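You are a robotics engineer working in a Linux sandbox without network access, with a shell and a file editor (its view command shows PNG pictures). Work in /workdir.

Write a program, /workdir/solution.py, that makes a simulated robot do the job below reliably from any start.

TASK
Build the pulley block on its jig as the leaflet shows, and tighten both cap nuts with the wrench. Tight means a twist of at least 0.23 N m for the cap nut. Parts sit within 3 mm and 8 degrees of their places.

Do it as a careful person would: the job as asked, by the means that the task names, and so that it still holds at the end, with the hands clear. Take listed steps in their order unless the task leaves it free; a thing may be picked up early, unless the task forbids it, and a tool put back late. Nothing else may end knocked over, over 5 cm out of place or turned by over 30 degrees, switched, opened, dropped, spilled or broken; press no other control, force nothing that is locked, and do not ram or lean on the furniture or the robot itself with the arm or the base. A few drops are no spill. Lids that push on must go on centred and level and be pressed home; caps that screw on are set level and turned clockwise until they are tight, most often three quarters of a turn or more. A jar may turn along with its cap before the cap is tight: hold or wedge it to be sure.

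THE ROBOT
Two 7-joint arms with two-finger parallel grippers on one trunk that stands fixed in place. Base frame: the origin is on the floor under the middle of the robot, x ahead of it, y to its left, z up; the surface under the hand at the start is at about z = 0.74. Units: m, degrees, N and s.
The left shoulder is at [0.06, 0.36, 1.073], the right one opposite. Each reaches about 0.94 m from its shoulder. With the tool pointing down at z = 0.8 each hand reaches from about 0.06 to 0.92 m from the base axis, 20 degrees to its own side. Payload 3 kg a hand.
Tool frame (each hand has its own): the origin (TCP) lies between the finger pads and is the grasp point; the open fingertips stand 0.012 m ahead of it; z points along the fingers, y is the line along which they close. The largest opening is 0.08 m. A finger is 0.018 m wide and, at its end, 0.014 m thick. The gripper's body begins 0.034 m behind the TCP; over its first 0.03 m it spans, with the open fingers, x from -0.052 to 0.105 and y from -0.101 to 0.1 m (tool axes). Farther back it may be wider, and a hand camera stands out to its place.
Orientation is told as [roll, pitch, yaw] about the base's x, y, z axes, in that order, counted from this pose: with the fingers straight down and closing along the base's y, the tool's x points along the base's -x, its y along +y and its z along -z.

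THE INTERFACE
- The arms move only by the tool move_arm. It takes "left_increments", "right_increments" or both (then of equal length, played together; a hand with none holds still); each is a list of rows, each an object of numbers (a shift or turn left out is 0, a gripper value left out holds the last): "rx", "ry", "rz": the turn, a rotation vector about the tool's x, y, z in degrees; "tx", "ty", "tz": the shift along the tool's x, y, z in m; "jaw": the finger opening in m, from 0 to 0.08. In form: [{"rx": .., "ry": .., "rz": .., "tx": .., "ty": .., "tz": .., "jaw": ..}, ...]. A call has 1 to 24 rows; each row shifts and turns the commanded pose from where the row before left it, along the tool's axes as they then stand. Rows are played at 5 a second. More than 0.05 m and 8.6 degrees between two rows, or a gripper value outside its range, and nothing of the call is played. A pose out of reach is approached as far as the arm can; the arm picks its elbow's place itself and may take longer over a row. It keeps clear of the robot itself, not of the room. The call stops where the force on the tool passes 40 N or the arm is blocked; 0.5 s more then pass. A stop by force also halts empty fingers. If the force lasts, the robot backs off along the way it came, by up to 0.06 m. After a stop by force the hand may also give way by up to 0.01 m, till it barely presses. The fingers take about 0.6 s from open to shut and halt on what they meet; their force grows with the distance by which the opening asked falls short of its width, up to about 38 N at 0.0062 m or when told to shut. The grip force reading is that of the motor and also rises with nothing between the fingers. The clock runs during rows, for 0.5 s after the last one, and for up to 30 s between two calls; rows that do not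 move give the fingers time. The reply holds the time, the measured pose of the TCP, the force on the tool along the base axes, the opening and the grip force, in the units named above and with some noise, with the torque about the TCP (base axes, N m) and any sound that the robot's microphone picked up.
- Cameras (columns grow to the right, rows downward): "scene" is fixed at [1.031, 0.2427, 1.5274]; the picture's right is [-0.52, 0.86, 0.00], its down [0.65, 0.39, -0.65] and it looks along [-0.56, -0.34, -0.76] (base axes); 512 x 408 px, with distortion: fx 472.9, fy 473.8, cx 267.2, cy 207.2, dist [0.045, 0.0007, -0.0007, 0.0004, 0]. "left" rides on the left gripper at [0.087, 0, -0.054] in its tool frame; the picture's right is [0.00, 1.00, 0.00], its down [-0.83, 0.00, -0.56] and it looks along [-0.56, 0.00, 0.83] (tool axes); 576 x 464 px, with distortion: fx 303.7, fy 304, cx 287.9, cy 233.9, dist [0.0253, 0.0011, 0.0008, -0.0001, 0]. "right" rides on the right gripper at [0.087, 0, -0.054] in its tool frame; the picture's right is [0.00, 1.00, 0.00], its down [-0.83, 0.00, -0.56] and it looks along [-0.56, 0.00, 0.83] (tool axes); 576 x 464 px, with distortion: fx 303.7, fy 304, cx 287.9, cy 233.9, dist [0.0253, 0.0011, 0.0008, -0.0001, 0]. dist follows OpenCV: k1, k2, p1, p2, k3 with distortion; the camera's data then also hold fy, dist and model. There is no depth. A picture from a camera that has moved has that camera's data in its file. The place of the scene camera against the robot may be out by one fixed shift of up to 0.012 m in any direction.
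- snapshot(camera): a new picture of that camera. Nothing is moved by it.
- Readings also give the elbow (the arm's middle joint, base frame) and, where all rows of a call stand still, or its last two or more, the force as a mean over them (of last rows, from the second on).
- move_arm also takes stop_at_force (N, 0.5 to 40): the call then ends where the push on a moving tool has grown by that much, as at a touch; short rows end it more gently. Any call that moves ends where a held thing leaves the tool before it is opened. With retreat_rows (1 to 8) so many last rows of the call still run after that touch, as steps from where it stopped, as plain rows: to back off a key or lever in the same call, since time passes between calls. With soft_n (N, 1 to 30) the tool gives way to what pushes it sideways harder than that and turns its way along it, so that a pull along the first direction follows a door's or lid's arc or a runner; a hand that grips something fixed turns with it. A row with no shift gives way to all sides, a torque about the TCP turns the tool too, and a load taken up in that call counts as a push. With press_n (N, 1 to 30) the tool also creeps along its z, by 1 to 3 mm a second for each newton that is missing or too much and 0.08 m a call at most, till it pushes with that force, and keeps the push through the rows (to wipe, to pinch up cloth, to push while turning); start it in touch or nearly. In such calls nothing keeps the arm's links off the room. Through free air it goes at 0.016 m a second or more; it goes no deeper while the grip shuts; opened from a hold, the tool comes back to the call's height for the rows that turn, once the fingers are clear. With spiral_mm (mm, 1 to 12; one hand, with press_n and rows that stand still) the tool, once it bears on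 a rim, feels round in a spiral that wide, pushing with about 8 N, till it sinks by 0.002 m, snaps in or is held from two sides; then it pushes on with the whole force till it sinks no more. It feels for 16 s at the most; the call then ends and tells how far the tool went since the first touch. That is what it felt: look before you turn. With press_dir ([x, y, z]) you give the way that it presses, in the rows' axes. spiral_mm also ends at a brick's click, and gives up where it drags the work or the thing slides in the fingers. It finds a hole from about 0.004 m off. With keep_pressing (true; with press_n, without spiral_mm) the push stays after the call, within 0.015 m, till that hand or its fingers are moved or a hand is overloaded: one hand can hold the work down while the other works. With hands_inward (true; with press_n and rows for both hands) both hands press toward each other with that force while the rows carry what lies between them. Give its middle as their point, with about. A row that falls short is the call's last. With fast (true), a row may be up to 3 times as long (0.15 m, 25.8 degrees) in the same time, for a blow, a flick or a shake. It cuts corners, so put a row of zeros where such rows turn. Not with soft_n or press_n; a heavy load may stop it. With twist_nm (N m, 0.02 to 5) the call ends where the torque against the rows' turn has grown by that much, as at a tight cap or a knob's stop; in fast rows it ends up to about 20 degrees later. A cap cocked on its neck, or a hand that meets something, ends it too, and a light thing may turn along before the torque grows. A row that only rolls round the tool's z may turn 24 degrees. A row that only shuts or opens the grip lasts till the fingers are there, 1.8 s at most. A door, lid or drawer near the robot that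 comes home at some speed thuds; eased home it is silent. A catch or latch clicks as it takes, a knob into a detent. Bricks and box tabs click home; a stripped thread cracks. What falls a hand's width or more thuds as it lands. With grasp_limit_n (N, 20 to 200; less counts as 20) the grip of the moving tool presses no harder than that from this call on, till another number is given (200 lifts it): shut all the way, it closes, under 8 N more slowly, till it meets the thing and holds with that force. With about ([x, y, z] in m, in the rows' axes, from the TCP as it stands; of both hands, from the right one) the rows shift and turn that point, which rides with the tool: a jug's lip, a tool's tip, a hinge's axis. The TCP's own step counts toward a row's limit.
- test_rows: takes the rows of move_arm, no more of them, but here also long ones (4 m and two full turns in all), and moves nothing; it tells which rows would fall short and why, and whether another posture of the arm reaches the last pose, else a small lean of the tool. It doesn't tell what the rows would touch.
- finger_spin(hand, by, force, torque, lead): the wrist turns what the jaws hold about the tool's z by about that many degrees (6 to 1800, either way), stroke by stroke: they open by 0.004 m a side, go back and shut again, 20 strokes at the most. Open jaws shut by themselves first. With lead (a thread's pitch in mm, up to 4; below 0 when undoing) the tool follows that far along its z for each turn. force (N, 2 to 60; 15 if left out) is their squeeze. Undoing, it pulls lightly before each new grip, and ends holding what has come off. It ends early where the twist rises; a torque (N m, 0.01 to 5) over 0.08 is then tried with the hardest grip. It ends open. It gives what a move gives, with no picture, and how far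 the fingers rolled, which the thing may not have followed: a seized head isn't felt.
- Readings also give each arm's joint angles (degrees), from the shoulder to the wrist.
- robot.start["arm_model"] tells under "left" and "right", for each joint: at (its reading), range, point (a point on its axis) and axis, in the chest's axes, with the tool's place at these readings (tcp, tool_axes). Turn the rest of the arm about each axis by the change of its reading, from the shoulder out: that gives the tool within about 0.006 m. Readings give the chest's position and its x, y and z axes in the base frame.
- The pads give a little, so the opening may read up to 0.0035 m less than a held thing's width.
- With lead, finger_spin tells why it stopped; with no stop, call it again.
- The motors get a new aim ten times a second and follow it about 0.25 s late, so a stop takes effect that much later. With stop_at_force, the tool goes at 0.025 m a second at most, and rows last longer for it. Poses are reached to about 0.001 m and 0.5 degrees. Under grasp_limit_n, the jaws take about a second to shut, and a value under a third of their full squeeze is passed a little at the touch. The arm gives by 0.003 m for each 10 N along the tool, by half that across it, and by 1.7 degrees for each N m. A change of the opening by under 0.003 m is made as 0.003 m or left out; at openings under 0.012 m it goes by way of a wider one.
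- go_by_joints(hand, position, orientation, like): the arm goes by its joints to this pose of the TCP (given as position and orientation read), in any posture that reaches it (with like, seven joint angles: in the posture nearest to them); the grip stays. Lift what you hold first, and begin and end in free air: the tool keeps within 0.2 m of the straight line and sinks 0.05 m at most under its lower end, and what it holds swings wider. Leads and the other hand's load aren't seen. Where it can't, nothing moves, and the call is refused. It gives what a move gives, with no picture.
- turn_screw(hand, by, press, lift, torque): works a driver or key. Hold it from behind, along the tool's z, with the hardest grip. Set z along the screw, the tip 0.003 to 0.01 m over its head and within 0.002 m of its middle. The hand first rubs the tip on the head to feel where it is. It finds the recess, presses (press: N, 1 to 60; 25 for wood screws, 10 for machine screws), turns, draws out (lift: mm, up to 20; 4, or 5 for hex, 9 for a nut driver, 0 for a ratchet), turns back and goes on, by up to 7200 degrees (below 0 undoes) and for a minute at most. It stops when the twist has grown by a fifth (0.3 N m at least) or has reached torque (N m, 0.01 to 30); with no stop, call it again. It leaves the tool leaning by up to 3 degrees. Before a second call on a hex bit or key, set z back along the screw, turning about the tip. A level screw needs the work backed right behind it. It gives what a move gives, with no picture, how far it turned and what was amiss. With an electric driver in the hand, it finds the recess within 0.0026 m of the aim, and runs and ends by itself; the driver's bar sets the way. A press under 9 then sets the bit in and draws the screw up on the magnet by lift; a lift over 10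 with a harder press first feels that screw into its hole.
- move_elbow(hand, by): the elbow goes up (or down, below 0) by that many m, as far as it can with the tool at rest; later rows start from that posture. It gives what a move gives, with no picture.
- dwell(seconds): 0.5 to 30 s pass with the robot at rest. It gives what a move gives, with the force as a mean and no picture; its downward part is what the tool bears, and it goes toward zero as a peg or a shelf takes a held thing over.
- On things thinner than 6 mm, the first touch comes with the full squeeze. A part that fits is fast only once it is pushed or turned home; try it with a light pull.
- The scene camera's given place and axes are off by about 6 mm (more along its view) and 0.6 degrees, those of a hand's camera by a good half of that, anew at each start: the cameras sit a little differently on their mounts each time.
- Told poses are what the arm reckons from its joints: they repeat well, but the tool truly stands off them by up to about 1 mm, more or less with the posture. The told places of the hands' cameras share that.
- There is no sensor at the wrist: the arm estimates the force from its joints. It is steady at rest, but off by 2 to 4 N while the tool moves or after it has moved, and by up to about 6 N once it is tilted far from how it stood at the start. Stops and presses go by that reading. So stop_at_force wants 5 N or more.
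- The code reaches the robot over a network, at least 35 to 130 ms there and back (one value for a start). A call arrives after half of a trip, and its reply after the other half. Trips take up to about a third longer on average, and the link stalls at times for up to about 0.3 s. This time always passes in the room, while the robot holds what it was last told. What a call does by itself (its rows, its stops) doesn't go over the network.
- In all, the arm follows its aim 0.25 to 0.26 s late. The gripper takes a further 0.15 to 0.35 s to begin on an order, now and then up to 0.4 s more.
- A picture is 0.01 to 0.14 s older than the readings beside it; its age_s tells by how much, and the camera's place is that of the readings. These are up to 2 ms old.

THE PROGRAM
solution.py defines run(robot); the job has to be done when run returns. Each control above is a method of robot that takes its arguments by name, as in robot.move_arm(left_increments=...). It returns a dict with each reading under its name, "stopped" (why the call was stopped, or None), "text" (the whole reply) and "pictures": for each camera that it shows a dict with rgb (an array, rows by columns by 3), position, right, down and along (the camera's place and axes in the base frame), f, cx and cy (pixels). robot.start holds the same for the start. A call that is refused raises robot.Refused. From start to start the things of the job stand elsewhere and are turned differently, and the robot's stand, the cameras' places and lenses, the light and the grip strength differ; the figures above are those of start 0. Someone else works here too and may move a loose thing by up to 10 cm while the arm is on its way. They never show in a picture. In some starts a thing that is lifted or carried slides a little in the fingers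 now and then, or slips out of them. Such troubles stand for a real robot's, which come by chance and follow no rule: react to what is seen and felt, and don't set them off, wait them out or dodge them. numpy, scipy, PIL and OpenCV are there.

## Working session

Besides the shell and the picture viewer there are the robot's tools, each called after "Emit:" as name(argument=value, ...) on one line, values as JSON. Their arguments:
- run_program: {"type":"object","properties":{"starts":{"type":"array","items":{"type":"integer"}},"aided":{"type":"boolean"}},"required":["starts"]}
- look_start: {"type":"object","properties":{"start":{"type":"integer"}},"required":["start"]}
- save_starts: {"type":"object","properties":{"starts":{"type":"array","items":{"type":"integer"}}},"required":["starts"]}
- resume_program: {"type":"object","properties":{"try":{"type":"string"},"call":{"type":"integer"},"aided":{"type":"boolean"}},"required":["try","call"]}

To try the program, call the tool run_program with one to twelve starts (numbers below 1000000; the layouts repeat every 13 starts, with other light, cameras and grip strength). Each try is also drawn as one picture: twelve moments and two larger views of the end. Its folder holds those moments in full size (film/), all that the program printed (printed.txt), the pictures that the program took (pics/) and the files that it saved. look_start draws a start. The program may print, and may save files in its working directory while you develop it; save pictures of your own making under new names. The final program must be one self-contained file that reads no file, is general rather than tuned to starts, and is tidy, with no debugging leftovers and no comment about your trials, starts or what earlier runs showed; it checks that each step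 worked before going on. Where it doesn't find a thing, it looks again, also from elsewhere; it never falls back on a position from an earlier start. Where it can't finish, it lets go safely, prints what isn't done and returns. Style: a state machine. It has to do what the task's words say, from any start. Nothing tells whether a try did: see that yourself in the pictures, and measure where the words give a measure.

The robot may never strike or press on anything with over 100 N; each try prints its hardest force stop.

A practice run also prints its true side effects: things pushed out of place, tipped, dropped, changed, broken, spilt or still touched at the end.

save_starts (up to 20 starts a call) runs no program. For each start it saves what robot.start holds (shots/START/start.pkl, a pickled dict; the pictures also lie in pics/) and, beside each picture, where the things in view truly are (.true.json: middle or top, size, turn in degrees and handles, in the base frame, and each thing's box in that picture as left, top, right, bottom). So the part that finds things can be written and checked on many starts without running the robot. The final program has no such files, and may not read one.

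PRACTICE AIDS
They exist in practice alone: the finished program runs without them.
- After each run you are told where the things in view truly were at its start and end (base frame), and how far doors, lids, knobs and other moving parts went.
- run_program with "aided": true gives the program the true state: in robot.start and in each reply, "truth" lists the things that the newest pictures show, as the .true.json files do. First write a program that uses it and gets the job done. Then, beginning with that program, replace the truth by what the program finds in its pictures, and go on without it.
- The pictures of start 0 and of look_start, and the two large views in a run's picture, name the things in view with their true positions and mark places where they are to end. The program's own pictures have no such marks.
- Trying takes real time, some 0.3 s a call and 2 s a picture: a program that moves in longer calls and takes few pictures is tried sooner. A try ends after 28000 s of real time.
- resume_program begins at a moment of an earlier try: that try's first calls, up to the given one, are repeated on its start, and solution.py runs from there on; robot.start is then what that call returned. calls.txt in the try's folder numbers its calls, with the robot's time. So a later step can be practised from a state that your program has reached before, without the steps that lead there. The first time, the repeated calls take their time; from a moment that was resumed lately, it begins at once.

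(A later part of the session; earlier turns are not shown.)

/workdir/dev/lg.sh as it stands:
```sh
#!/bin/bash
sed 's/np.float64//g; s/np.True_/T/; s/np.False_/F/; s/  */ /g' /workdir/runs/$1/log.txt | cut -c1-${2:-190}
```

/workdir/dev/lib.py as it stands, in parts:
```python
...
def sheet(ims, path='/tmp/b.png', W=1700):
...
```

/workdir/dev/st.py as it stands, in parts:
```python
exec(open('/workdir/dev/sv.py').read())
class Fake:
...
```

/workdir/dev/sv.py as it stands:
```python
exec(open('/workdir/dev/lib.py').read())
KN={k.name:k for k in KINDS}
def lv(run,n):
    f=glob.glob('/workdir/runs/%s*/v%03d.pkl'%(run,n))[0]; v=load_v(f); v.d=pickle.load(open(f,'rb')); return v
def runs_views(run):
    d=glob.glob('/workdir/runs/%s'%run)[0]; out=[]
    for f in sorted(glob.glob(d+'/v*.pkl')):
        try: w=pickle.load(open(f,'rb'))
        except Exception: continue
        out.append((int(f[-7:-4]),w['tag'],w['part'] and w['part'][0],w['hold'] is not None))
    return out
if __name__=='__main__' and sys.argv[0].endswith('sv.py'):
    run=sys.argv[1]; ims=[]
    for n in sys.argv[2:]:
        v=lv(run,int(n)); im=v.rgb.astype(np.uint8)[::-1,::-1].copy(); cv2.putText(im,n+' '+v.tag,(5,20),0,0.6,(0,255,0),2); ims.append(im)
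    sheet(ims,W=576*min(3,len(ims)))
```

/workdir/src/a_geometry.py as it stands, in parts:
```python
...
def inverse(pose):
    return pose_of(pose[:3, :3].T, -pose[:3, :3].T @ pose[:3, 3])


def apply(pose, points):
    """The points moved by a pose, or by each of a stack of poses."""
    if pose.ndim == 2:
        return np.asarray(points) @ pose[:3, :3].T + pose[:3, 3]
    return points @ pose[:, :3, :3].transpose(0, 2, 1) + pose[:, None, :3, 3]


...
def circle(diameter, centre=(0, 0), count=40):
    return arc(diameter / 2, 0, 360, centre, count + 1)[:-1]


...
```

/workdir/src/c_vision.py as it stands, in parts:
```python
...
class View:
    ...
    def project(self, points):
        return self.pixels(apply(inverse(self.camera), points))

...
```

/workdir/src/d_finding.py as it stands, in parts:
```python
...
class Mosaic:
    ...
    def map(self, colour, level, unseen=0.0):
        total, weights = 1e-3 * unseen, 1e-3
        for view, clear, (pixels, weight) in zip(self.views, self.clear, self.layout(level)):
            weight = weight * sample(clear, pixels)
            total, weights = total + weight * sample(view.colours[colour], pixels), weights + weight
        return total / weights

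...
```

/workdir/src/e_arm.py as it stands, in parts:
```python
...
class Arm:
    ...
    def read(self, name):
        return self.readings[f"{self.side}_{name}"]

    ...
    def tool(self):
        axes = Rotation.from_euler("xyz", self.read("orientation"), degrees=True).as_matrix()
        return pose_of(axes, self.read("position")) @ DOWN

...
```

View /workdir/runs/040_start55/film.png

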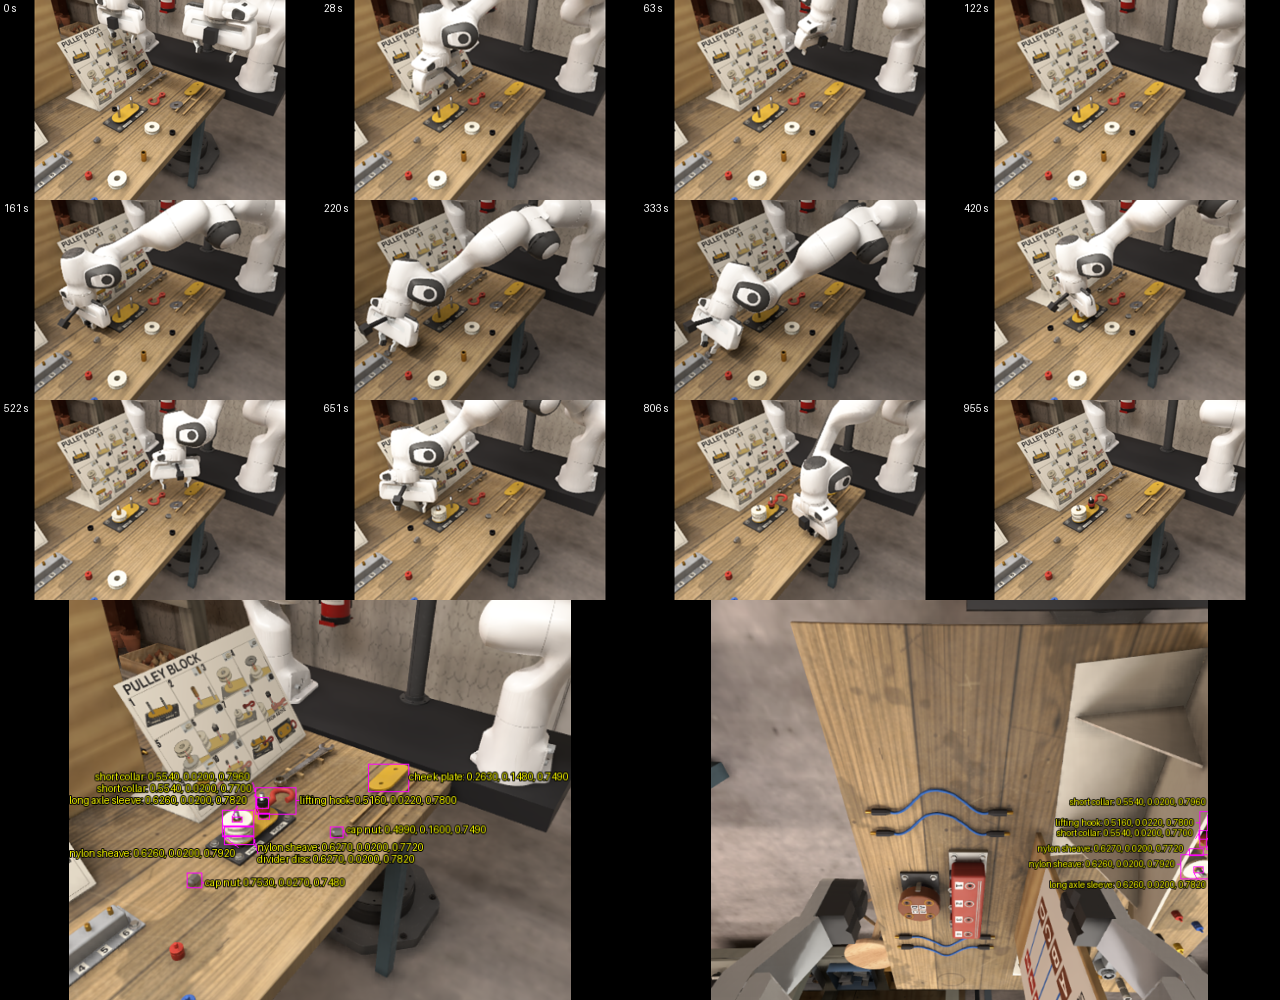

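Emit:
run_program(starts=[46,47,48,49,50])

```text
start 46: the program ran to its end; ended at 1935 s after 707 calls; force stops 5, the hardest at 48 N; side effects: none; picture: runs/041_start46/film.png
truly, at the start (base frame, m): long axle sleeve middle [0.864, -0.035, 0.758], turned -52.0 degrees; nylon sheave middle [0.806, 0.106, 0.748], turned -110.0 degrees; short collar middle [0.686, -0.136, 0.746], turned 122.0 degrees; nylon sheave middle [0.605, 0.116, 0.748], turned 10.0 degrees; short collar middle [0.62, 0.052, 0.746], turned 162.0 degrees; divider disc middle [0.52, 0.121, 0.747], turned 175.0 degrees; cheek plate middle [0.34, 0.085, 0.752], turned 180.0 degrees; lifting hook middle [0.449, -0.004, 0.747], turned -179.0 degrees; cap nut middle [0.546, -0.027, 0.748], turned 118.0 degrees; cap nut middle [0.263, 0.146, 0.748], turned -155.0 degrees; leaflet middle [0.491, -0.289, 0.873], turned -175.0 degrees; wrench middle [0.385, -0.14, 0.755], turned -180.0 degrees
truly, at the end (base frame, m): long axle sleeve middle [0.676, -0.08, 0.782], turned -159.0 degrees; nylon sheave middle [0.676, -0.08, 0.792], turned 71.0 degrees; short collar middle [0.604, -0.08, 0.795], turned -152.0 degrees; nylon sheave middle [0.676, -0.08, 0.772], turned -171.0 degrees; short collar middle [0.604, -0.08, 0.77], turned -18.0 degrees; divider disc middle [0.676, -0.08, 0.782], turned -19.0 degrees; cheek plate middle [0.64, -0.08, 0.803], turned 0.0 degrees; lifting hook middle [0.566, -0.077, 0.782], turned 180.0 degrees; cap nut middle [0.676, -0.08, 0.815], turned -164.0 degrees; cap nut middle [0.604, -0.08, 0.815], turned 73.0 degrees
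the disc on the sleeve: the hand met something on its way down to the disc
the second collar on its stud: the hand does not come to rest at its goal
the second collar on its stud: the hand does not come to rest at its goal
the second collar on its stud: the hand does not come to rest at its goal
the second collar on its stud: the hand does not come to rest at its goal
the second collar on its stud: the hand does not come to rest at its goal
The pulley block is built and both nuts are tight.

start 47: the program ran to its end; ended at 1560 s after 539 calls; force stops 0; side effects: none; picture: runs/041_start47/film.png
truly, at the start (base frame, m): long axle sleeve middle [0.695, -0.076, 0.758], turned -53.0 degrees; nylon sheave middle [0.871, -0.13, 0.748], turned -174.0 degrees; short collar middle [0.559, -0.054, 0.746], turned 104.0 degrees; nylon sheave middle [0.708, -0.004, 0.748], turned -96.0 degrees; short collar middle [0.797, -0.033, 0.746], turned -149.0 degrees; divider disc middle [0.399, -0.078, 0.741], turned -178.0 degrees; cheek plate middle [0.34, 0.035, 0.752], turned 180.0 degrees; lifting hook middle [0.486, -0.086, 0.747], turned 91.0 degrees; cap nut middle [0.622, -0.064, 0.748], turned 51.0 degrees; cap nut middle [0.781, 0.034, 0.748], turned -81.0 degrees; leaflet middle [0.512, -0.333, 0.873], turned 178.0 degrees; wrench middle [0.385, -0.19, 0.755], turned -180.0 degrees
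truly, at the end (base frame, m): long axle sleeve middle [0.676, -0.13, 0.782], turned 170.0 degrees; nylon sheave middle [0.676, -0.13, 0.792], turned 156.0 degrees; short collar middle [0.604, -0.13, 0.77], turned -82.0 degrees; nylon sheave middle [0.676, -0.13, 0.772], turned -111.0 degrees; divider disc middle [0.676, -0.131, 0.782], turned 2.0 degrees; cheek plate middle [0.64, -0.13, 0.803], turned 0.0 degrees; lifting hook middle [0.566, -0.128, 0.782], turned -179.0 degrees; cap nut middle [0.676, -0.13, 0.815], turned -9.0 degrees; cap nut middle [0.604, -0.13, 0.815], turned 85.0 degrees; leaflet middle [0.512, -0.333, 0.873], turned 178.0 degrees
The pulley block is built and both nuts are tight.

start 48: the program ran to its end; ended at 1485 s after 530 calls; force stops 0; side effects: none; picture: runs/041_start48/film.png
truly, at the start (base frame, m): long axle sleeve middle [0.747, -0.154, 0.758], turned -1.0 degrees; nylon sheave middle [0.712, -0.037, 0.748], turned -111.0 degrees; short collar middle [0.81, 0.04, 0.746], turned -110.0 degrees; nylon sheave middle [0.817, -0.093, 0.748], turned 71.0 degrees; short collar middle [0.726, 0.081, 0.746], turned 134.0 degrees; divider disc middle [0.506, 0.07, 0.748], turned -178.0 degrees; cheek plate middle [0.339, -0.054, 0.742], turned -171.0 degrees; lifting hook middle [0.49, -0.088, 0.747], turned -22.0 degrees; cap nut middle [0.32, -0.128, 0.748], turned 150.0 degrees; cap nut middle [0.602, 0.028, 0.748], turned 12.0 degrees; leaflet middle [0.584, -0.365, 0.873], turned -178.0 degrees; wrench middle [0.385, -0.19, 0.755], turned -180.0 degrees
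truly, at the end (base frame, m): nylon sheave middle [0.676, -0.13, 0.772], turned 156.0 degrees; nylon sheave middle [0.675, -0.13, 0.792], turned -106.0 degrees; short collar middle [0.604, -0.13, 0.77], turned 44.0 degrees; divider disc middle [0.676, -0.13, 0.782], turned 50.0 degrees; cheek plate middle [0.64, -0.13, 0.803], turned -1.0 degrees; lifting hook middle [0.566, -0.128, 0.782], turned -179.0 degrees; cap nut middle [0.604, -0.13, 0.815], turned 70.0 degrees; cap nut middle [0.676, -0.13, 0.815], turned 70.0 degrees
the second collar on its stud: stopped in row 11 (left hand): the held thing left the tool; the commanded pose is now the measured one
The pulley block is built and both nuts are tight.

start 49: the program ran to its end; ended at 2176 s after 780 calls; force stops 0; side effects: none; picture: runs/041_start49/film.png
truly, at the start (base frame, m): long axle sleeve middle [0.747, 0.075, 0.758], turned 33.0 degrees; nylon sheave middle [0.747, 0.152, 0.748], turned 14.0 degrees; short collar middle [0.815, 0.099, 0.746], turned 77.0 degrees; nylon sheave middle [0.592, 0.091, 0.748], turned 97.0 degrees; short collar middle [0.678, 0.095, 0.746], turned -84.0 degrees; divider disc middle [0.573, 0.218, 0.749], turned 175.0 degrees; cheek plate middle [0.429, 0.184, 0.752], turned 178.0 degrees; lifting hook middle [0.469, 0.046, 0.747], turned 2.0 degrees; cap nut middle [0.854, 0.217, 0.748], turned 3.0 degrees; cap nut middle [0.899, 0.109, 0.748], turned -85.0 degrees; leaflet middle [0.618, -0.213, 0.873], turned -169.0 degrees; wrench middle [0.485, -0.04, 0.755], turned -180.0 degrees
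truly, at the end (base frame, m): nylon sheave middle [0.776, 0.02, 0.772], turned 174.0 degrees; nylon sheave middle [0.777, 0.02, 0.792], turned -73.0 degrees; short collar middle [0.704, 0.02, 0.77], turned 172.0 degrees; divider disc middle [0.776, 0.019, 0.782], turned 85.0 degrees; cheek plate middle [0.74, 0.02, 0.803], turned 0.0 degrees; lifting hook middle [0.666, 0.022, 0.782], turned -179.0 degrees; cap nut middle [0.704, 0.02, 0.815], turned 77.0 degrees; cap nut middle [0.776, 0.02, 0.815], turned 108.0 degrees
the first sheave on the sleeve: stopped in row 21 (left hand): the held thing left the tool; the commanded pose is now the measured one
the second sheave on the sleeve: stopped in row 10 (left hand): the held thing left the tool; the commanded pose is now the measured one
the second collar on its stud: stopped in row 5 (left hand): the held thing left the tool; the commanded pose is now the measured one
the second collar on its stud: stopped in row 5 (left hand): the held thing left the tool; the commanded pose is now the measured one
tightening the nut over the hook: the hand met something on its way down to the wrench
The pulley block is built and both nuts are tight.

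start 50: the program ran to its end; ended at 1525 s after 495 calls; force stops 0; side effects: none; picture: runs/041_start50/film.png
truly, at the start (base frame, m): long axle sleeve middle [0.64, 0.057, 0.758], turned 15.0 degrees; nylon sheave middle [0.692, -0.006, 0.748], turned -73.0 degrees; short collar middle [0.719, 0.125, 0.746], turned 142.0 degrees; nylon sheave middle [0.601, -0.116, 0.748], turned -148.0 degrees; short collar middle [0.684, -0.219, 0.746], turned 155.0 degrees; divider disc middle [0.612, -0.297, 0.751], turned -91.0 degrees; cheek plate middle [0.615, -0.41, 0.752], turned -90.0 degrees; lifting hook middle [0.718, -0.373, 0.747], turned -12.0 degrees; cap nut middle [0.56, -0.206, 0.748], turned 30.0 degrees; cap nut middle [0.561, -0.481, 0.748], turned 100.0 degrees; red dripper middle [0.68, 0.17, 0.754], turned -90.0 degrees; blue dripper middle [0.6, 0.22, 0.754], turned -90.0 degrees; blanking cap middle [0.68, 0.29, 0.75], turned -90.0 degrees; yellow dripper middle [0.6, 0.34, 0.754], turned -90.0 degrees; wrench middle [0.84, -0.365, 0.755], turned -90.0 degrees; red dripper middle [0.68, 0.4, 0.754], turned -90.0 degrees
truly, at the end (base frame, m): nylon sheave middle [0.78, -0.075, 0.772], turned -44.0 degrees; short collar middle [0.78, -0.146, 0.795], turned 90.0 degrees; nylon sheave middle [0.78, -0.074, 0.792], turned 121.0 degrees; short collar middle [0.78, -0.146, 0.77], turned 64.0 degrees; divider disc middle [0.78, -0.074, 0.782], turned 174.0 degrees; cheek plate middle [0.78, -0.11, 0.803], turned -90.0 degrees; lifting hook middle [0.777, -0.184, 0.782], turned -91.0 degrees; cap nut middle [0.78, -0.074, 0.815], turned -158.0 degrees; cap nut middle [0.78, -0.146, 0.815], turned -106.0 degrees
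the hook on its stud: stopped in row 10 (right hand): the held thing left the tool; the commanded pose is now the measured one
The pulley block is built and both nuts are tight.
```

```bash
cd /workdir && grep "leant\|blocked\|out of reach\|passed" runs/041*/log.txt | cut -c1-260; echo; bash dev/lg.sh 041_start46 200 | grep -n "" | sed -n '/PICK disc/,/PICK cheek/p' | head -130
```

```text
runs/041_start46/log.txt:      ! 345 move_arm [] stopped in row 2 (left hand): the force on the tool passed its limit at 48 N (the readings are from after the stop)
runs/041_start46/log.txt:      ! 352 move_arm [] stopped in row 3 (left hand): the force on the tool passed its limit at 43 N (the readings are from after the stop)
runs/041_start46/log.txt:      ! 360 move_arm [] stopped in row 2 (left hand): the force on the tool passed its limit at 48 N (the readings are from after the stop)
runs/041_start46/log.txt:      ! 366 move_arm [] stopped in row 2 (left hand): the force on the tool passed its limit at 44 N (the readings are from after the stop)
runs/041_start46/log.txt:      ! 373 move_arm [] stopped in row 3 (left hand): the force on the tool passed its limit at 41 N (the readings are from after the stop)
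runs/041_start46/log.txt:      ! 462 move_elbow ['hand'] right hand out of reach, approached as far as the arm can: row 1

46:PICK disc call 153 t359 v44
47: refine v44 [-0.06 -1.66 0.38] [ 0.73 0.26 -0. ] sh 0.61 
48: ! 160 move_arm ['stop_at_force'] stopped in row 3 (right hand): touch
49: feel short 10.64 (545.9 103.3 22.2 y-90.2 t179.8) [ 1.2 0.7 -1.8]
50: EXC Hindered('the hand met something on its way down to the disc') 
51:RECOVER disc call 160 t371 v45
52:SURVEY call 162 t374 v45
53: loose [('late', 341, 85), ('hook', 452, -5), ('eave', 807, 106), ('disc', 546, 104), ('llar', 701, 60), ('llar', 620, 52), (' nut', 264, 147), (' nut', 546, -27)]
54: cpu 32.89 MB 513
55:INSPECT disc call 178 t403 v53
56: seen v55 [('(545.5 103.9 0.8 y0.0 t1.6)', '')]
57: plan ('right', '(545.5 103.9 12.8 y150.0 t180.0)', (0.4), T) 
58:PICK disc call 185 t449 v56
59: refine v56 [-0.02 -0.08 -0.67] [ 0.63 1.23 -0. ] sh 0.93 
60: feel short 0.24 (546.3 103.9 12.5 y149.8 t179.9) [-1.3 0.6 3.4]
61: hand v57 [-0.04 1.53 0.03] mid [-0.11 -0.17 1.11] sh 0.87 w 55.9 
62:MOUNT disc call 196 t469 v58
63: hand v58 [0.04 0.08 0.01] mid [-0.04 0.02 0.03] sh 0.65 w 55.9 
64: feel short -0.54 (676.0 -80.5 55.0 y-45.5 t179.3) [ 0.8 0. -0.2]
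65: hand v59 [-0.02 -0. 0.05] mid [0. 0.02 0.05] sh 0.75 w 55.9 
66:CHECK disc call 208 t491 v60
67: stud v61 [-0.35 -0.06 -0.12 -0.15 -0.11 -0. ] sh 0.64 
68:INSPECT sheave call 212 t501 v62
69: seen v64 [('(806.5 106.1 0.1 y0.0 t0.1)', '')]
70: plan ('left', '(806.5 106.1 16.1 y30.0 t180.0)', (0.3), T) 
71:PICK sheave call 223 t528 v65
72: refine v65 [-0.37 -0.27 -0.01] [ 0.06 -0.01 -0. ] sh 0.89 
73: feel short 0.55 (806.7 105.7 16.1 y29.8 t179.7) [0.2 0.7 1.4]
74: hand v66 [ 0.11 0.02 -0. ] mid [-0.14 0.06 0.2 ] sh 0.81 w 54.3 
75:MOUNT sheave call 233 t543 v67
76: hand v67 [ 0.02 -0.18 -0.02] mid [-0.24 0.05 0.12] sh 0.61 w 54.3 
77: feel short -1.27 (674.9 -80.4 59.8 y-150.2 t179.5) [0.6 1.6 1.4]
78: hand v68 [ 0.03 -0.05 -0.01] mid [-0.13 0.03 0.06] sh 0.59 w 54.3 
79:CHECK sheave call 244 t564 v69
80: stud v70 [ 0.39 -0.23 0.17 0.05 0.39 -0. ] sh 0.74 
81:INSPECT collar call 248 t573 v71
82: seen v73 [('(619.8 51.3 -0.2 y-0.0 t0.0)', '')]
83: plan ('left', '(619.8 51.3 13.5 y-135.0 t180.0)', (1.9), T) 
84:PICK collar call 255 t592 v74
85: refine v74 [ 0.39 -0.11 -0.29] [-0.02 0.02 0. ] sh 0.63 
86: feel short -0.3 (619.6 52.1 12.7 y-135.0 t179.6) [0.7 0.5 2.2]
87: hand v75 [ 0.07 0.18 -0.01] mid [-0.04 0.3 -0.21] sh 0.51 w 20.9 
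88:MOUNT collar call 266 t615 v76
89: hand v76 [ 0.1 -0. -0. ] mid [-0. 0.08 0.01] sh 0.49 w 20.9 
90: feel short -0.02 (603.7 -80.9 47.6 y45.2 t179.4) [0. 1.3 2.6]
91: hand v77 [-0.01 0.02 -0.01] mid [-0.01 -0.04 0.05] sh 0.48 w 20.9 
92:CHECK collar call 276 t636 v78
93: stud v79 [ 0.2 -0.05 0.48 0.69 -0.25 -0. ] sh 0.7 
94:INSPECT hook call 280 t646 v80
95: seen v82 [('(487.5 -7.5 0.0 y179.6 t0.1)', ''), ('(487.6 -7.4 13.0 y175.7 t179.9)', '')]
96: plan ('left', '(487.5 -7.5 13.5 y179.6 t180.0)', (1.1), T) 
97:PICK hook call 287 t662 v83
98: refine v83 [0.15 0.16 0.02] [ 0.05 -0.09 -0.15] sh 0.6 
99: feel short 0.7 (488.1 -7.2 13.7 y179.9 t179.9) [ 0. -0.1 1.7]
100: hand v84 [-0.97 -0.03 -0.33] mid [-0.2 -0.4 0.07] sh 0.55 w 26.6 
101:MOUNT hook call 299 t685 v85
102: hand v85 [-0.28 -0.36 -0.06] mid [-0.11 0.09 0.44] sh 0.5 w 26.6 
103: feel short 0.02 (604.3 -80.0 51.0 y179.8 t178.4) [ 3.6 -3.6 1.2]
104: hand v86 [-1.54 -0.26 -0.1 ] mid [ 0.06 -0.04 0.09] sh 0.46 w 26.6 
105:CHECK hook call 310 t707 v87
106: stud v88 [-0.78 0.14 0.43 -0.34 3.63 -1.08] sh 0.63 
107:INSPECT collar call 314 t715 v89
108: seen v91 [('(700.2 59.9 -0.3 y-0.0 t0.1)', '')]
109: plan ('left', '(700.2 59.9 13.5 y90.0 t180.0)', (0.5), T) 
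110:PICK collar call 321 t732 v92
111: refine v92 [-0.09 -0.44 -0.16] [0.08 0.03 0. ] sh 0.7 
112: feel short 0.4 (700.5 60.2 13.4 y90.2 t179.9) [-0.5 -0.3 1.6]
113: hand v93 [ 0.09 0.44 -0.01] mid [-0.07 0.04 -0.57] sh 0.58 w 20.5 
114:MOUNT collar call 331 t748 v94
115: hand v94 [ 0.14 0.28 -0.04] mid [-0.01 -0.02 0.05] sh 0.48 w 20.5 
116: feel short 0.23 (603.5 -80.3 64.6 y-179.8 t179.2) [0.6 1.1 2.2]
117: hand v95 [-1.58 24.3 0.32] mid [-12.31 -0.02 -11.65] sh 0.54 w 20.5 
118:STAGE collar call 340 t764 v96
119: hand v96 [-3.19 -0.3 1.39] mid [-3.87 -0.09 -0.18] sh 0.64 w 20.5 
120: ! 345 move_arm [] stopped in row 2 (left hand): the force on the tool passed its limit at 48 N (the readings are from after the stop)
121: EXC Hindered('the hand does not come to rest at its goal') 
122:RECOVER collar call 345 t776 v97
123:STAGE collar call 346 t778 v97
124: hand v97 [ 0.98 1.5 -0.51] mid [-2.77 -0.18 5.12] sh 0.56 w 20.5 
125: ! 352 move_arm [] stopped in row 3 (left hand): the force on the tool passed its limit at 43 N (the readings are from after the stop)
126: EXC Hindered('the hand does not come to rest at its goal') 
127:RECOVER collar call 352 t790 v98
128:STAGE collar call 353 t792 v98
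129: hand v98 [-4.89 -0.12 2.41] mid [ 6.03 -0.08 -3.59] sh 0.69 w 20.5 
130: ! 360 move_arm [] stopped in row 2 (left hand): the force on the tool passed its limit at 48 N (the readings are from after the stop)
131: EXC Hindered('the hand does not come to rest at its goal') 
132:RECOVER collar call 360 t806 v99
133:STAGE collar call 361 t807 v99
134: hand v99 [-4.62 -0.33 2.2 ] mid [ 2. -0.06 -1.75] sh 0.77 w 20.5 
135: ! 366 move_arm [] stopped in row 2 (left hand): the force on the tool passed its limit at 44 N (the readings are from after the stop)
136: EXC Hindered('the hand does not come to rest at its goal') 
137:RECOVER collar call 366 t818 v100
138:STAGE collar call 367 t820 v100
139: hand v100 [ 2.36 2.49 -0.62] mid [-8.44 0.02 9.51] sh 0.69 w 20.5 
140: ! 373 move_arm [] stopped in row 3 (left hand): the force on the tool passed its limit at 41 N (the readings are from after the stop)
141: EXC Hindered('the hand does not come to rest at its goal') 
142:RECOVER collar call 373 t833 v101
143:STAGE collar call 374 t834 v101
144: hand v101 [ 1.2 3.4 -0.32] mid [5.25 0. 5.91] sh 0.32 w 20.5 
145: feel short -0.23 (561.5 61.3 27.2 y-153.0 t121.9) [0.3 3.6 1.4]
146:INSPECT collar call 382 t871 v102
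147: seen v104 [('(543.0 50.3 -0.4 y-0.0 t0.0)', '')]
148: plan ('left', '(543.0 50.3 13.5 y150.0 t180.0)', (0.1), T) 
149:PICK collar call 388 t885 v105
150: refine v105 [ 0.44 -0.17 -0.05] [ 0.06 0.09 -0. ] sh 0.68 
151: feel short -0.5 (542.7 50.4 12.5 y150.0 t179.9) [ 0.3 -0.6 1.3]
152: hand v106 [-0.01 0.49 -0.01] mid [-0.05 -0. -0.21] sh 0.53 w 20.9 
153:MOUNT collar call 399 t903 v107
154: hand v107 [ 0.08 0.25 -0.03] mid [-0.01 0.04 -0.01] sh 0.49 w 20.9 
155: feel short 0.39 (603.8 -80.8 64.7 y179.8 t179.0) [ 0.9 -0.4 2.8]
156: hand v108 [-0.1 0.25 0.01] mid [-0.02 -0.31 -0.25] sh 0.3 w 20.5 
157:CHECK collar call 408 t919 v109
158: stud v110 [ 0.08 0.13 1.31 -0.57 -0.47 0. ] sh 0.54 
159:INSPECT cheek plate call 412 t927 v111
160: seen v113 [('(340.5 84.7 9.2 y-0.2 t0.3)', '')]
161: plan ('right', '(340.5 84.6 16.2 y179.8 t180.0)', (0.5), T) 
162:PICK cheek plate call 421 t950 v114
```

View /workdir/runs/041_start46/film.png

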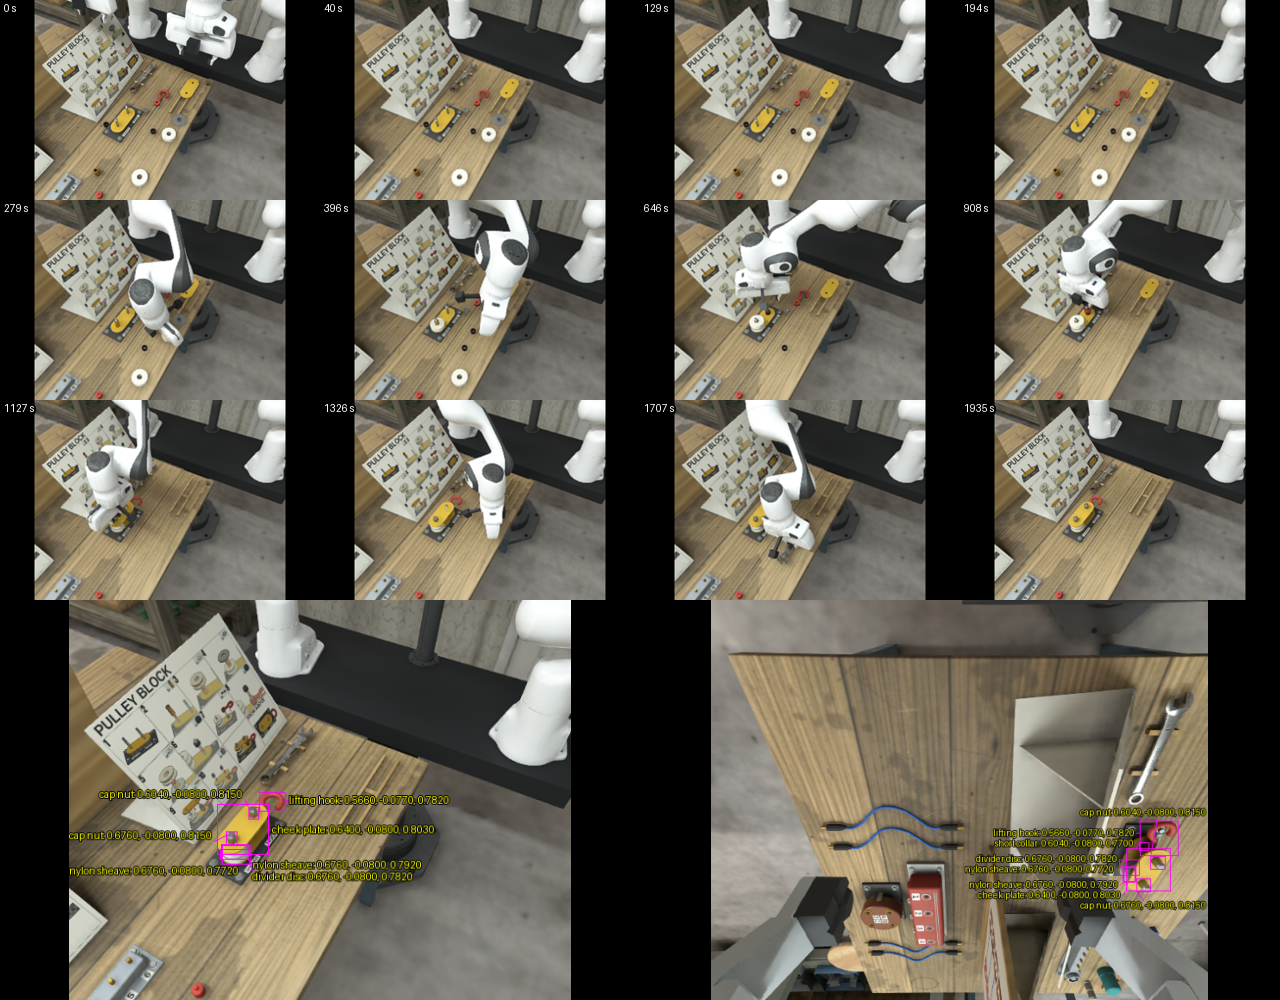

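```bash
cd /workdir && sed -n '/^def find_in_hand/,/^def find_through_ring/p' src/d_finding.py; cat > /tmp/v.py <<'E'
exec(open('/workdir/dev/sv.py').read())
run=sys.argv[1]; ims=[]
for n in map(int,sys.argv[2:]):
    v=lv(run,n); im=v.rgb.astype(np.uint8).copy(); kind=KN[v.d['part'][0]]
    im=cv2.resize(im,None,fx=2,fy=2,interpolation=cv2.INTER_CUBIC)
    if v.d['hold'] is not None:
        pts=apply(v.tool@inverse(v.d['hold']),kind.shape.hull)
        for p in v.project(pts): cv2.circle(im,(int(p[0]*2+1),int(p[1]*2+1)),1,(0,255,0),-1)
    im=im[::-1,::-1][60:660,276:876].copy(); cv2.putText(im,str(n),(5,20),0,0.6,(0,255,0),2); ims.append(im)
sheet(ims,W=600*min(3,len(ims)))
E
python /tmp/v.py 041_start46 94 95 96 97 98 99; grep -n "^34[1-6] \|^35[0-2] " runs/041_start46/joints.txt | cut -c1-170
```

```text
def find_in_hand(view, kind, hold, screens=()):
    """The tool's pose in the frame of the part it holds, and the share of edges found.

    One picture hardly tells how far off a small part is, so it counts as unmoved unless it shows
    in another place.
    """
    shape, expected, axes = kind.shape, view.tool @ inverse(hold), view.tool[:3, :3]
    search, spread = (([0] * 6, [0.1 * MM, 0.3 * MM, 0.3 * MM, 0.5, 0.5, 1]) if kind.reach < SMALL
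                      else ([0, MM, 0, 0, 0, 1.5], [1.5 * MM, 0.3 * MM, MM, 1.5, 1.5, 1]))
    pose, share = locate([view], shape, expected, search, spread, axes, screens, liking=0.05)
    slipped, better = locate([view], shape, expected, [12 * MM, 0, 12 * MM, 0, 18, 0],
                             [2 * MM, 0.3 * MM, 2 * MM, 3, 3, 3], axes, screens, liking=0.05)
    moved = view.project(apply(slipped, shape.hull)) - view.project(apply(pose, shape.hull))
    fills = [colouring([view], kind, guess, screens)[0] for guess in (pose, slipped)]
    if better > share + 0.06 and np.linalg.norm(moved, axis=1).mean() > 2.5 and fills[1] > fills[0] - 0.1:
        pose, share = slipped, better
    return inverse(pose) @ view.tool, share


def find_pivoted(view, kind, hold, screens):
    """Like find_in_hand(), for the wrench on a nut: there it can only pivot between the pads."""
    expected = view.tool @ inverse(hold)
    pads = apply(expected, [apply(hold, BITE * UP)[0], 0, 0])
    pose, share = locate([view], kind.shape, expected, [0, 0, 0, 0, 10, 2],
                         [0.5 * MM, 0.3 * MM, 0.1 * MM, 1, 2, 1], view.tool[:3, :3], screens, 0.05, pads)
    return inverse(pose) @ view.tool, share


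def find_on_stud(views, kind, seat, screens):
    """A part that sits on its stud at or above its seat: its pose, and the share of edges found."""
    half = max(TABLE + STUD_TOP - seat[2, 3], 0) / 2
    turns = {0: 0, 60: 30, 180: 0, 360: 12}[kind.period]
    return locate(views, kind.shape, shift(z=half) @ seat, [0, 0, half + 2 * MM, 0, 0, turns],
                  [0.7 * MM, 0.7 * MM, 2 * MM, 1.5, 1.5, 3 * bool(kind.period)], screens=screens)


def find_through_ring(view, pose, wrench_pose):
245:341 move_arm [0.5822, 0.1091, 0.7574] [-1.1, -24.7, -104.2] [-16.8, 46.3, 36.8, 119.0, -2.5, 23.8, -91.0] [0.3371, 0.3919, 1.2441] [0.2722, -0.5017, 1.1506] [0.2, 0.1
246:342 move_arm [0.5829, 0.1084, 0.7553] [-0.9, -24.7, -104.4] [-16.6, 46.6, 36.6, 118.8, -2.7, 23.5, -91.1] [0.3381, 0.3918, 1.2419] [0.2721, -0.5017, 1.1506] [0.2, 0.1
247:344 move_arm [0.5839, 0.1108, 0.7561] [-4.0, -24.9, -103.9] [-16.6, 47.1, 36.6, 116.6, -2.5, 28.2, -91.1] [0.3388, 0.3921, 1.2401] [0.2718, -0.5019, 1.1507] [0.2, 0.1
248:345 move_arm [0.5839, 0.111, 0.7563] [-3.9, -24.7, -103.7] [-16.5, 46.8, 36.4, 116.8, -2.6, 27.9, -90.7] [0.338, 0.391, 1.241] [0.2723, -0.5017, 1.1507] [0.2, 0.1, 0.
249:346 move_arm [0.5844, 0.1108, 0.7756] [-4.0, -24.7, -103.7] [-17.7, 44.4, 37.9, 117.7, -1.8, 29.6, -90.4] [0.33, 0.3931, 1.253] [0.2723, -0.5015, 1.1507] [0.2, 0.1, 0
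252:350 move_arm [0.6383, 0.0949, 0.756] [-3.9, -26.2, 166.7] [-0.8, 64.5, 36.4, 73.9, -31.4, 79.7, -154.4] [0.374, 0.315, 1.1491] [0.2715, -0.5017, 1.151] [0.2, 0.1, 0.3
253:351 move_arm [0.6384, 0.0949, 0.7559] [-3.6, -26.0, 166.6] [-0.9, 64.4, 36.5, 74.1, -31.3, 79.4, -154.5] [0.3742, 0.316, 1.15] [0.2714, -0.5017, 1.151] [0.2, 0.1, 0.3
254:352 move_arm [0.6386, 0.0946, 0.7563] [-3.6, -25.7, 166.5] [-1.0, 64.1, 36.5, 74.6, -31.5, 78.9, -154.4] [0.3739, 0.3159, 1.1521] [0.272, -0.5017, 1.1508] [0.2, 0.1, 
```

View /tmp/b.png

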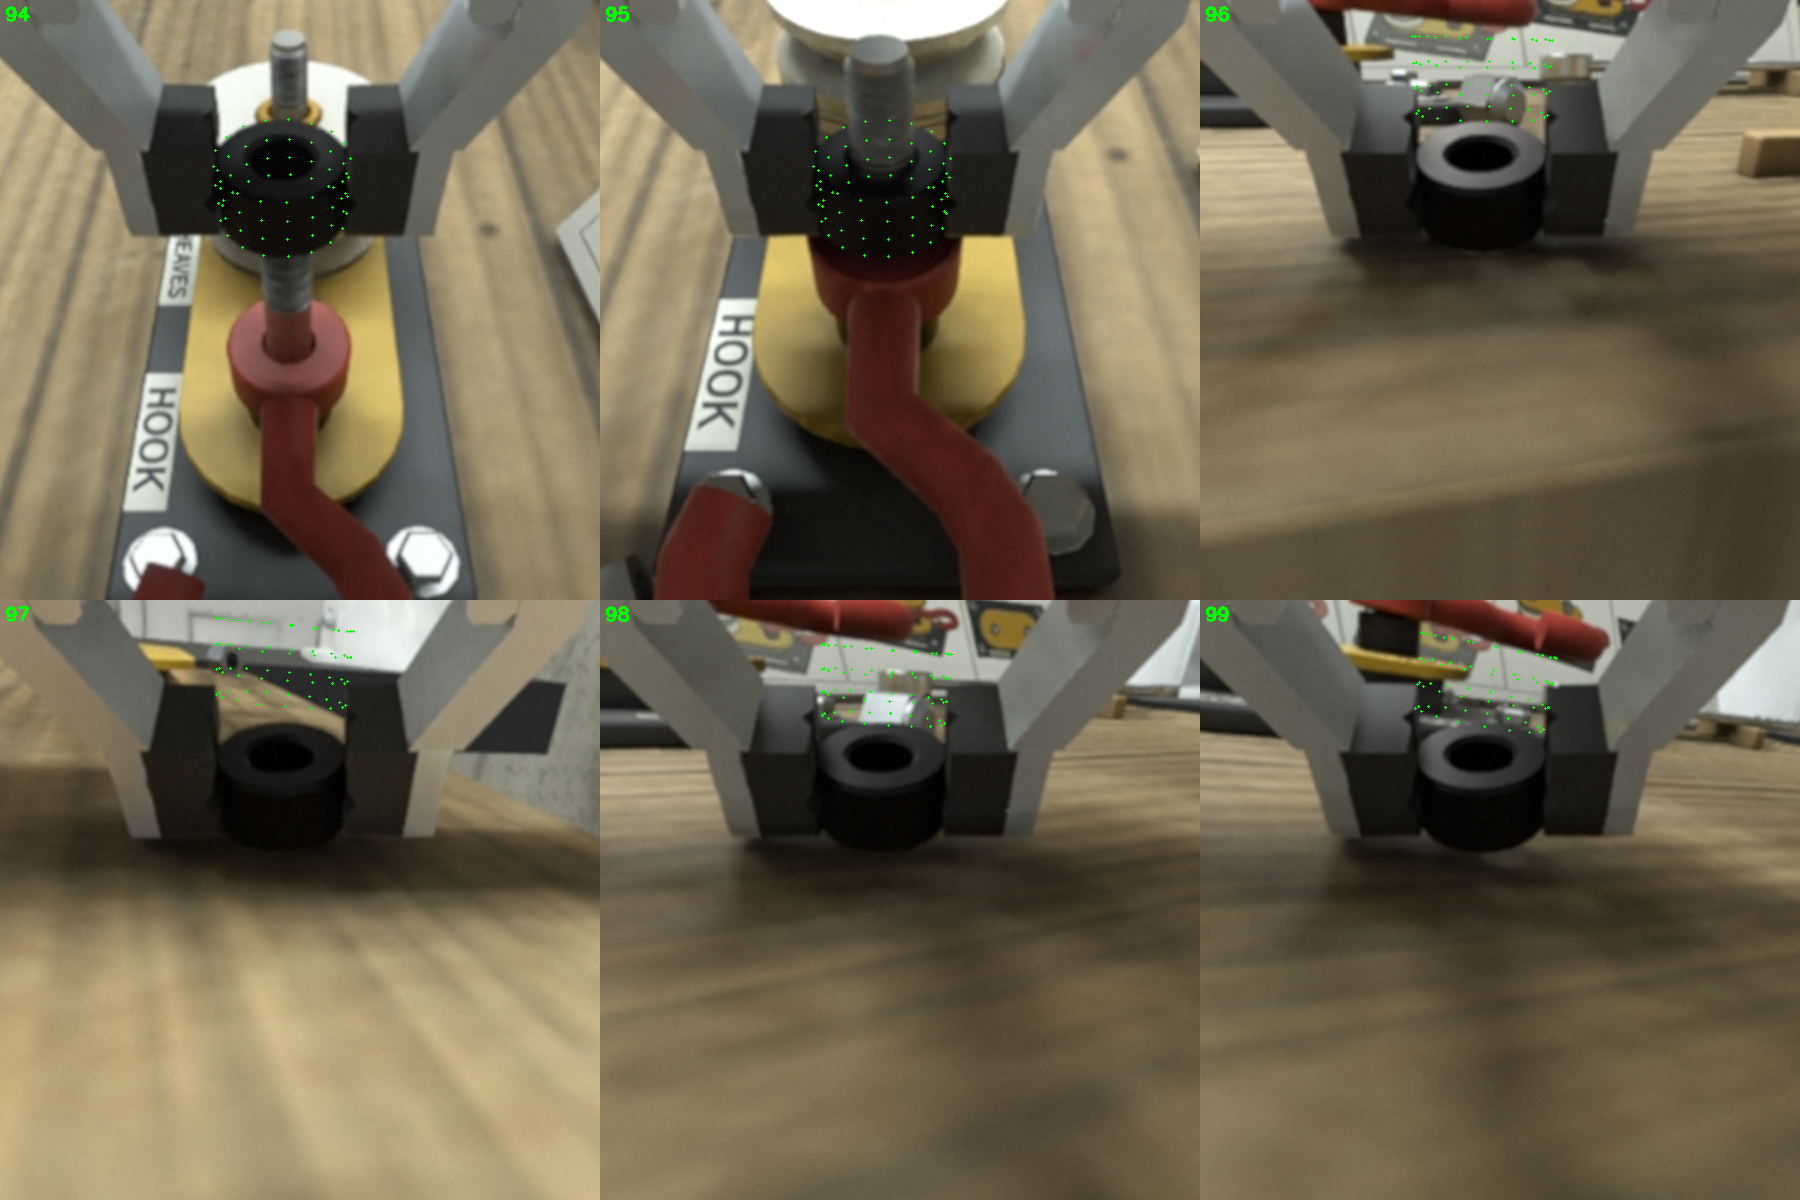

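```bash
cd /workdir && cat > /tmp/h.py <<'E'
import glob,re,numpy as np
tot=0
for f in sorted(glob.glob('/workdir/runs/0[2-4]*/log.txt')):
    st=''
    for l in open(f):
        if l[0]!=' ': st=' '.join(l.split()[:3])
        m=re.match(r'\s+hand v(\d+) \[(.*?)\] mid \[(.*?)\] sh (\S+) w (\S+)(.*)',l)
        if m:
            tot+=1; r=np.array(m[2].split(),float); t=np.array(m[3].split(),float)
            if np.linalg.norm(t)>2.5 or np.linalg.norm(r)>6: print(f.split('/')[-2],st,'v'+m[1],r,t,m[4],m[5],m[6])
print(tot)
E
python /tmp/h.py | cut -c1-170; sed -n '/^def colouring/,/^def /p' src/*.py; sed -n '/^def locate/,/^def [a-k]/p' src/c_vision.py
```

```text
020_start1 FIT wrench call v20 [0.57 3.88 0.01] [-0.65 -0.14  3.  ] 0.63 16.9  true[-1, -2, -1] y127.0 t4
020_start1 FIT wrench call v39 [-0.23  4.08  0.16] [ 1.01 -0.04  3.94] 0.4 16.6  true[-1, 1, 1] y34.0 t2
020_start1 FIT wrench call v45 [0.21 2.4  0.21] [ 1.41 -0.29  2.26] 0.45 16.6  true[-1, 1, 0] y38.0 t1
020_start1 PUT_BACK wrench call v51 [ 0.37  3.12 -0.51] [-5.22  0.14 -2.65] 0.43 16.6  true[3, -1, -4] y-179.0 t1
021_start12 PICK collar call v75 [0.01 0.42 0.01] [-3.69 -0.01  2.15] 0.55 21.0  true[-2, -2, 2] y87.0 t0
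021_start2 MOUNT disc call v41 [ -3.15 -19.86  -0.46] [-1.64 -0.11 -1.39] 0.85 54.2  true[0, 0, 0] y-179.0 t20
021_start3 MOUNT collar call v59 [ 0.15  5.22 -0.12] [ 6.24  0.04 -3.36] 0.47 20.9  true[-5, 0, -4] y120.0 t1
021_start3 PICK collar call v77 [ 0.06  0.31 -0.01] [-2.17 -0.02  1.46] 0.64 20.2  true[-1, -1, 1] y-124.0 t0
021_start3 PICK cap nut v95 [1.75 1.85 0.86] [ -0.63  -0.3  -11.29] 0.53 18.4  true[2, 1, 2] y42.0 t90
021_start5 PICK collar call v21 [-0.03  0.24  0.02] [-2.16 -0.03  1.58] 0.59 21.0  true[-2, -2, 2] y-31.0 t0
021_start7 PICK collar call v68 [-0.05  0.42  0.01] [-2.77 -0.08  1.57] 0.61 20.6  true[-1, -2, 2] y163.0 t0
023_start5 FIT wrench call v182 [ 0.49 -2.61 -0.15] [ 0.31 -0.09 -6.36] 0.52 16.8  true[0, -4, -9] y-156.0 t2
023_start8 MOUNT sheave call v31 [ 0.86 -0.05  0.46] [0.24 0.   2.52] 0.7 53.3  true[0, -1, 1] y90.0 t1
023_start8 MOUNT cap nut v205 [-5.86  0.36  3.09] [-0.35  0.02  0.4 ] 0.79 18.1  true[1, 0, 1] y82.0 t1
024_start12 MOUNT disc call v41 [ 0.62 19.47 -0.07] [-1.17  0.06 -0.3 ] 0.77 55.8  true[0, 0, 1] y152.0 t20
025_start23 MOUNT collar call v95 [ 0.22 16.55 -0.08] [-10.5    0.05 -11.93] 0.74 20.5  true[9, 0, -13] y-28.0 t0
029_start14 MOUNT cap nut v132 [-7.16  0.23 -5.4 ] [-0.23  0.19  0.6 ] 0.7 18.4  true[0, 0, 0] y-35.0 t0
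029_start23 MOUNT hook call v99 [-0.06 -4.64 -0.11] [-0.06  0.11  3.16] 0.54 26.2  true[-1, 0, 0] y-179.0 t5
029_start23 FIT wrench call v217 [-0.21  4.    0.11] [-0.83 -0.57  2.76] 0.62 16.7  true[0, -1, -1] y71.0 t4
030_start16 STAGE cap nut v68 [ 1.74  2.97 -1.64] [ 1.1  -0.05  2.85] 0.74 20.0  true[0, -1, 0] y-31.0 t93
031_start30 MOUNT cap nut v132 [-7.61 -0.83  2.87] [ 0.09  0.05 -0.23] 0.85 18.2  true[0, 0, 0] y157.0 t0
031_start30 PICK wrench call v142 [ 0.63 -2.49  0.19] [ 0.19 -0.15  3.01] 0.52 17.1  true[0, 1, 2] y-90.0 t2
031_start39 PICK wrench call v128 [-0.24  0.88  0.69] [-2.37  0.38  0.87] 0.49 17.9  true[3, -1, 0] y-180.0 t2
033_start33 PICK wrench call v133 [-0.05 -1.4   0.13] [1.52 0.07 3.81] 0.61 17.0  true[2, 0, 3] y-180.0 t3
038_start44 PICK sleeve call v27 [ 1.07  1.65 -0.08] [-0.39 -0.4  12.81] 0.69 16.6  
038_start44 LIFT_OFF wrench call v133 [ 2.39  1.94 -0.97] [-4.8   0.46  1.83] 0.65 16.6  
038_start44 PUT_BACK wrench call v142 [-0.11 -0.2   0.18] [-5.28  0.05  1.05] 0.66 16.6  
039_start45 PICK wrench call v127 [-1.29  0.47 -0.07] [-8.92  0.32  3.25] 0.6 17.8  
039_start55 PICK collar call v99 [-1.22  2.55  0.28] [-1.12 -0.28  8.39] 0.64 20.1  
041_start46 MOUNT collar call v95 [-1.58 24.3   0.32] [-12.31  -0.02 -11.65] 0.54 20.5  
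041_start46 STAGE collar call v96 [-3.19 -0.3   1.39] [-3.87 -0.09 -0.18] 0.64 20.5  
041_start46 STAGE collar call v97 [ 0.98  1.5  -0.51] [-2.77 -0.18  5.12] 0.56 20.5  
041_start46 STAGE collar call v98 [-4.89 -0.12  2.41] [ 6.03 -0.08 -3.59] 0.69 20.5  
041_start46 STAGE collar call v99 [-4.62 -0.33  2.2 ] [ 2.   -0.06 -1.75] 0.77 20.5  
041_start46 STAGE collar call v100 [ 2.36  2.49 -0.62] [-8.44  0.02  9.51] 0.69 20.5  
041_start46 STAGE collar call v101 [ 1.2   3.4  -0.32] [5.25 0.   5.91] 0.32 20.5  
041_start48 MOUNT sheave call v49 [ 0.22  1.07 -0.13] [ 2.77 -0.03  0.97] 0.59 53.3  
041_start48 LIFT_OFF wrench call v132 [-0.18  1.85 -0.3 ] [0.81 0.53 2.8 ] 0.62 16.9  
041_start49 MOUNT cap nut v155 [-0.97 -3.07 -1.64] [-6.89 -0.05  5.01] 0.56 16.3  
1708
def colouring(views, kind, pose, screens):
    """How much of a part's outline its colour fills, and how much wood is around it, at best."""
    shares = [(0.0, 0.0)]
    for view in views:
        free = ~view.silhouette([*screens, *view.fingers()])
        inner, near, far = (view.silhouette([(kind.shape, pose)], grow) for grow in (0, 3, 7))
        if (inner & free).any() and (far & ~near & free).any():
            shares.append((view.colours[kind.colour][inner & free].mean(),
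                           view.colours["wood"][far & ~near & free].mean()))
    return np.max(shares, axis=0)


def best_fit(views, kind, pose, screens, reach):
def locate(views, shape, pose, search, spread, axes=np.eye(3), screens=(), liking=0.0, pivot=None):
    """Finds a shape near a pose: first on a grid that reaches as far as `search`, then finely.

    Both `search` and `spread` are a shift and a turn in these axes, about the pivot or else the
    shape's middle; `liking` favours the given pose. Returns the pose and the share of edges found.
    """
    middle = np.mean(shape.bounds, axis=0)
    frame = pose_of(axes, apply(pose, middle) if pivot is None else pivot)
    rest = inverse(frame) @ pose
    screens = [[*view.fingers(), *screens] for view in views]
    if np.any(search):
        gap = 2 * min(np.linalg.norm(view.camera[:3, 3] - frame[:3, 3]) / view.focal[0]
                      for view in views)
        angle = min(np.degrees(1.3 * gap / np.linalg.norm(shape.hull - middle, axis=1).max()), 6)
        steps = grid_of(search, [gap] * 3 + [angle] * 3)
        poses = frame @ steps_as_poses(steps)
        scores = sum(scan(view, shape, poses @ rest, cover) for view, cover in zip(views, screens))
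        scores = scores * (1 - liking * np.linalg.norm(steps / np.add(search, 1e-9), axis=1))
        frame = poses[np.argmax(scores)]
    step, share = fit(lambda step: [(view, view.camera, shape, nudged(frame, step) @ rest, cover)
                                    for view, cover in zip(views, screens)], spread, (4, 3, 2, 2))
    return nudged(frame, step) @ rest, share
```

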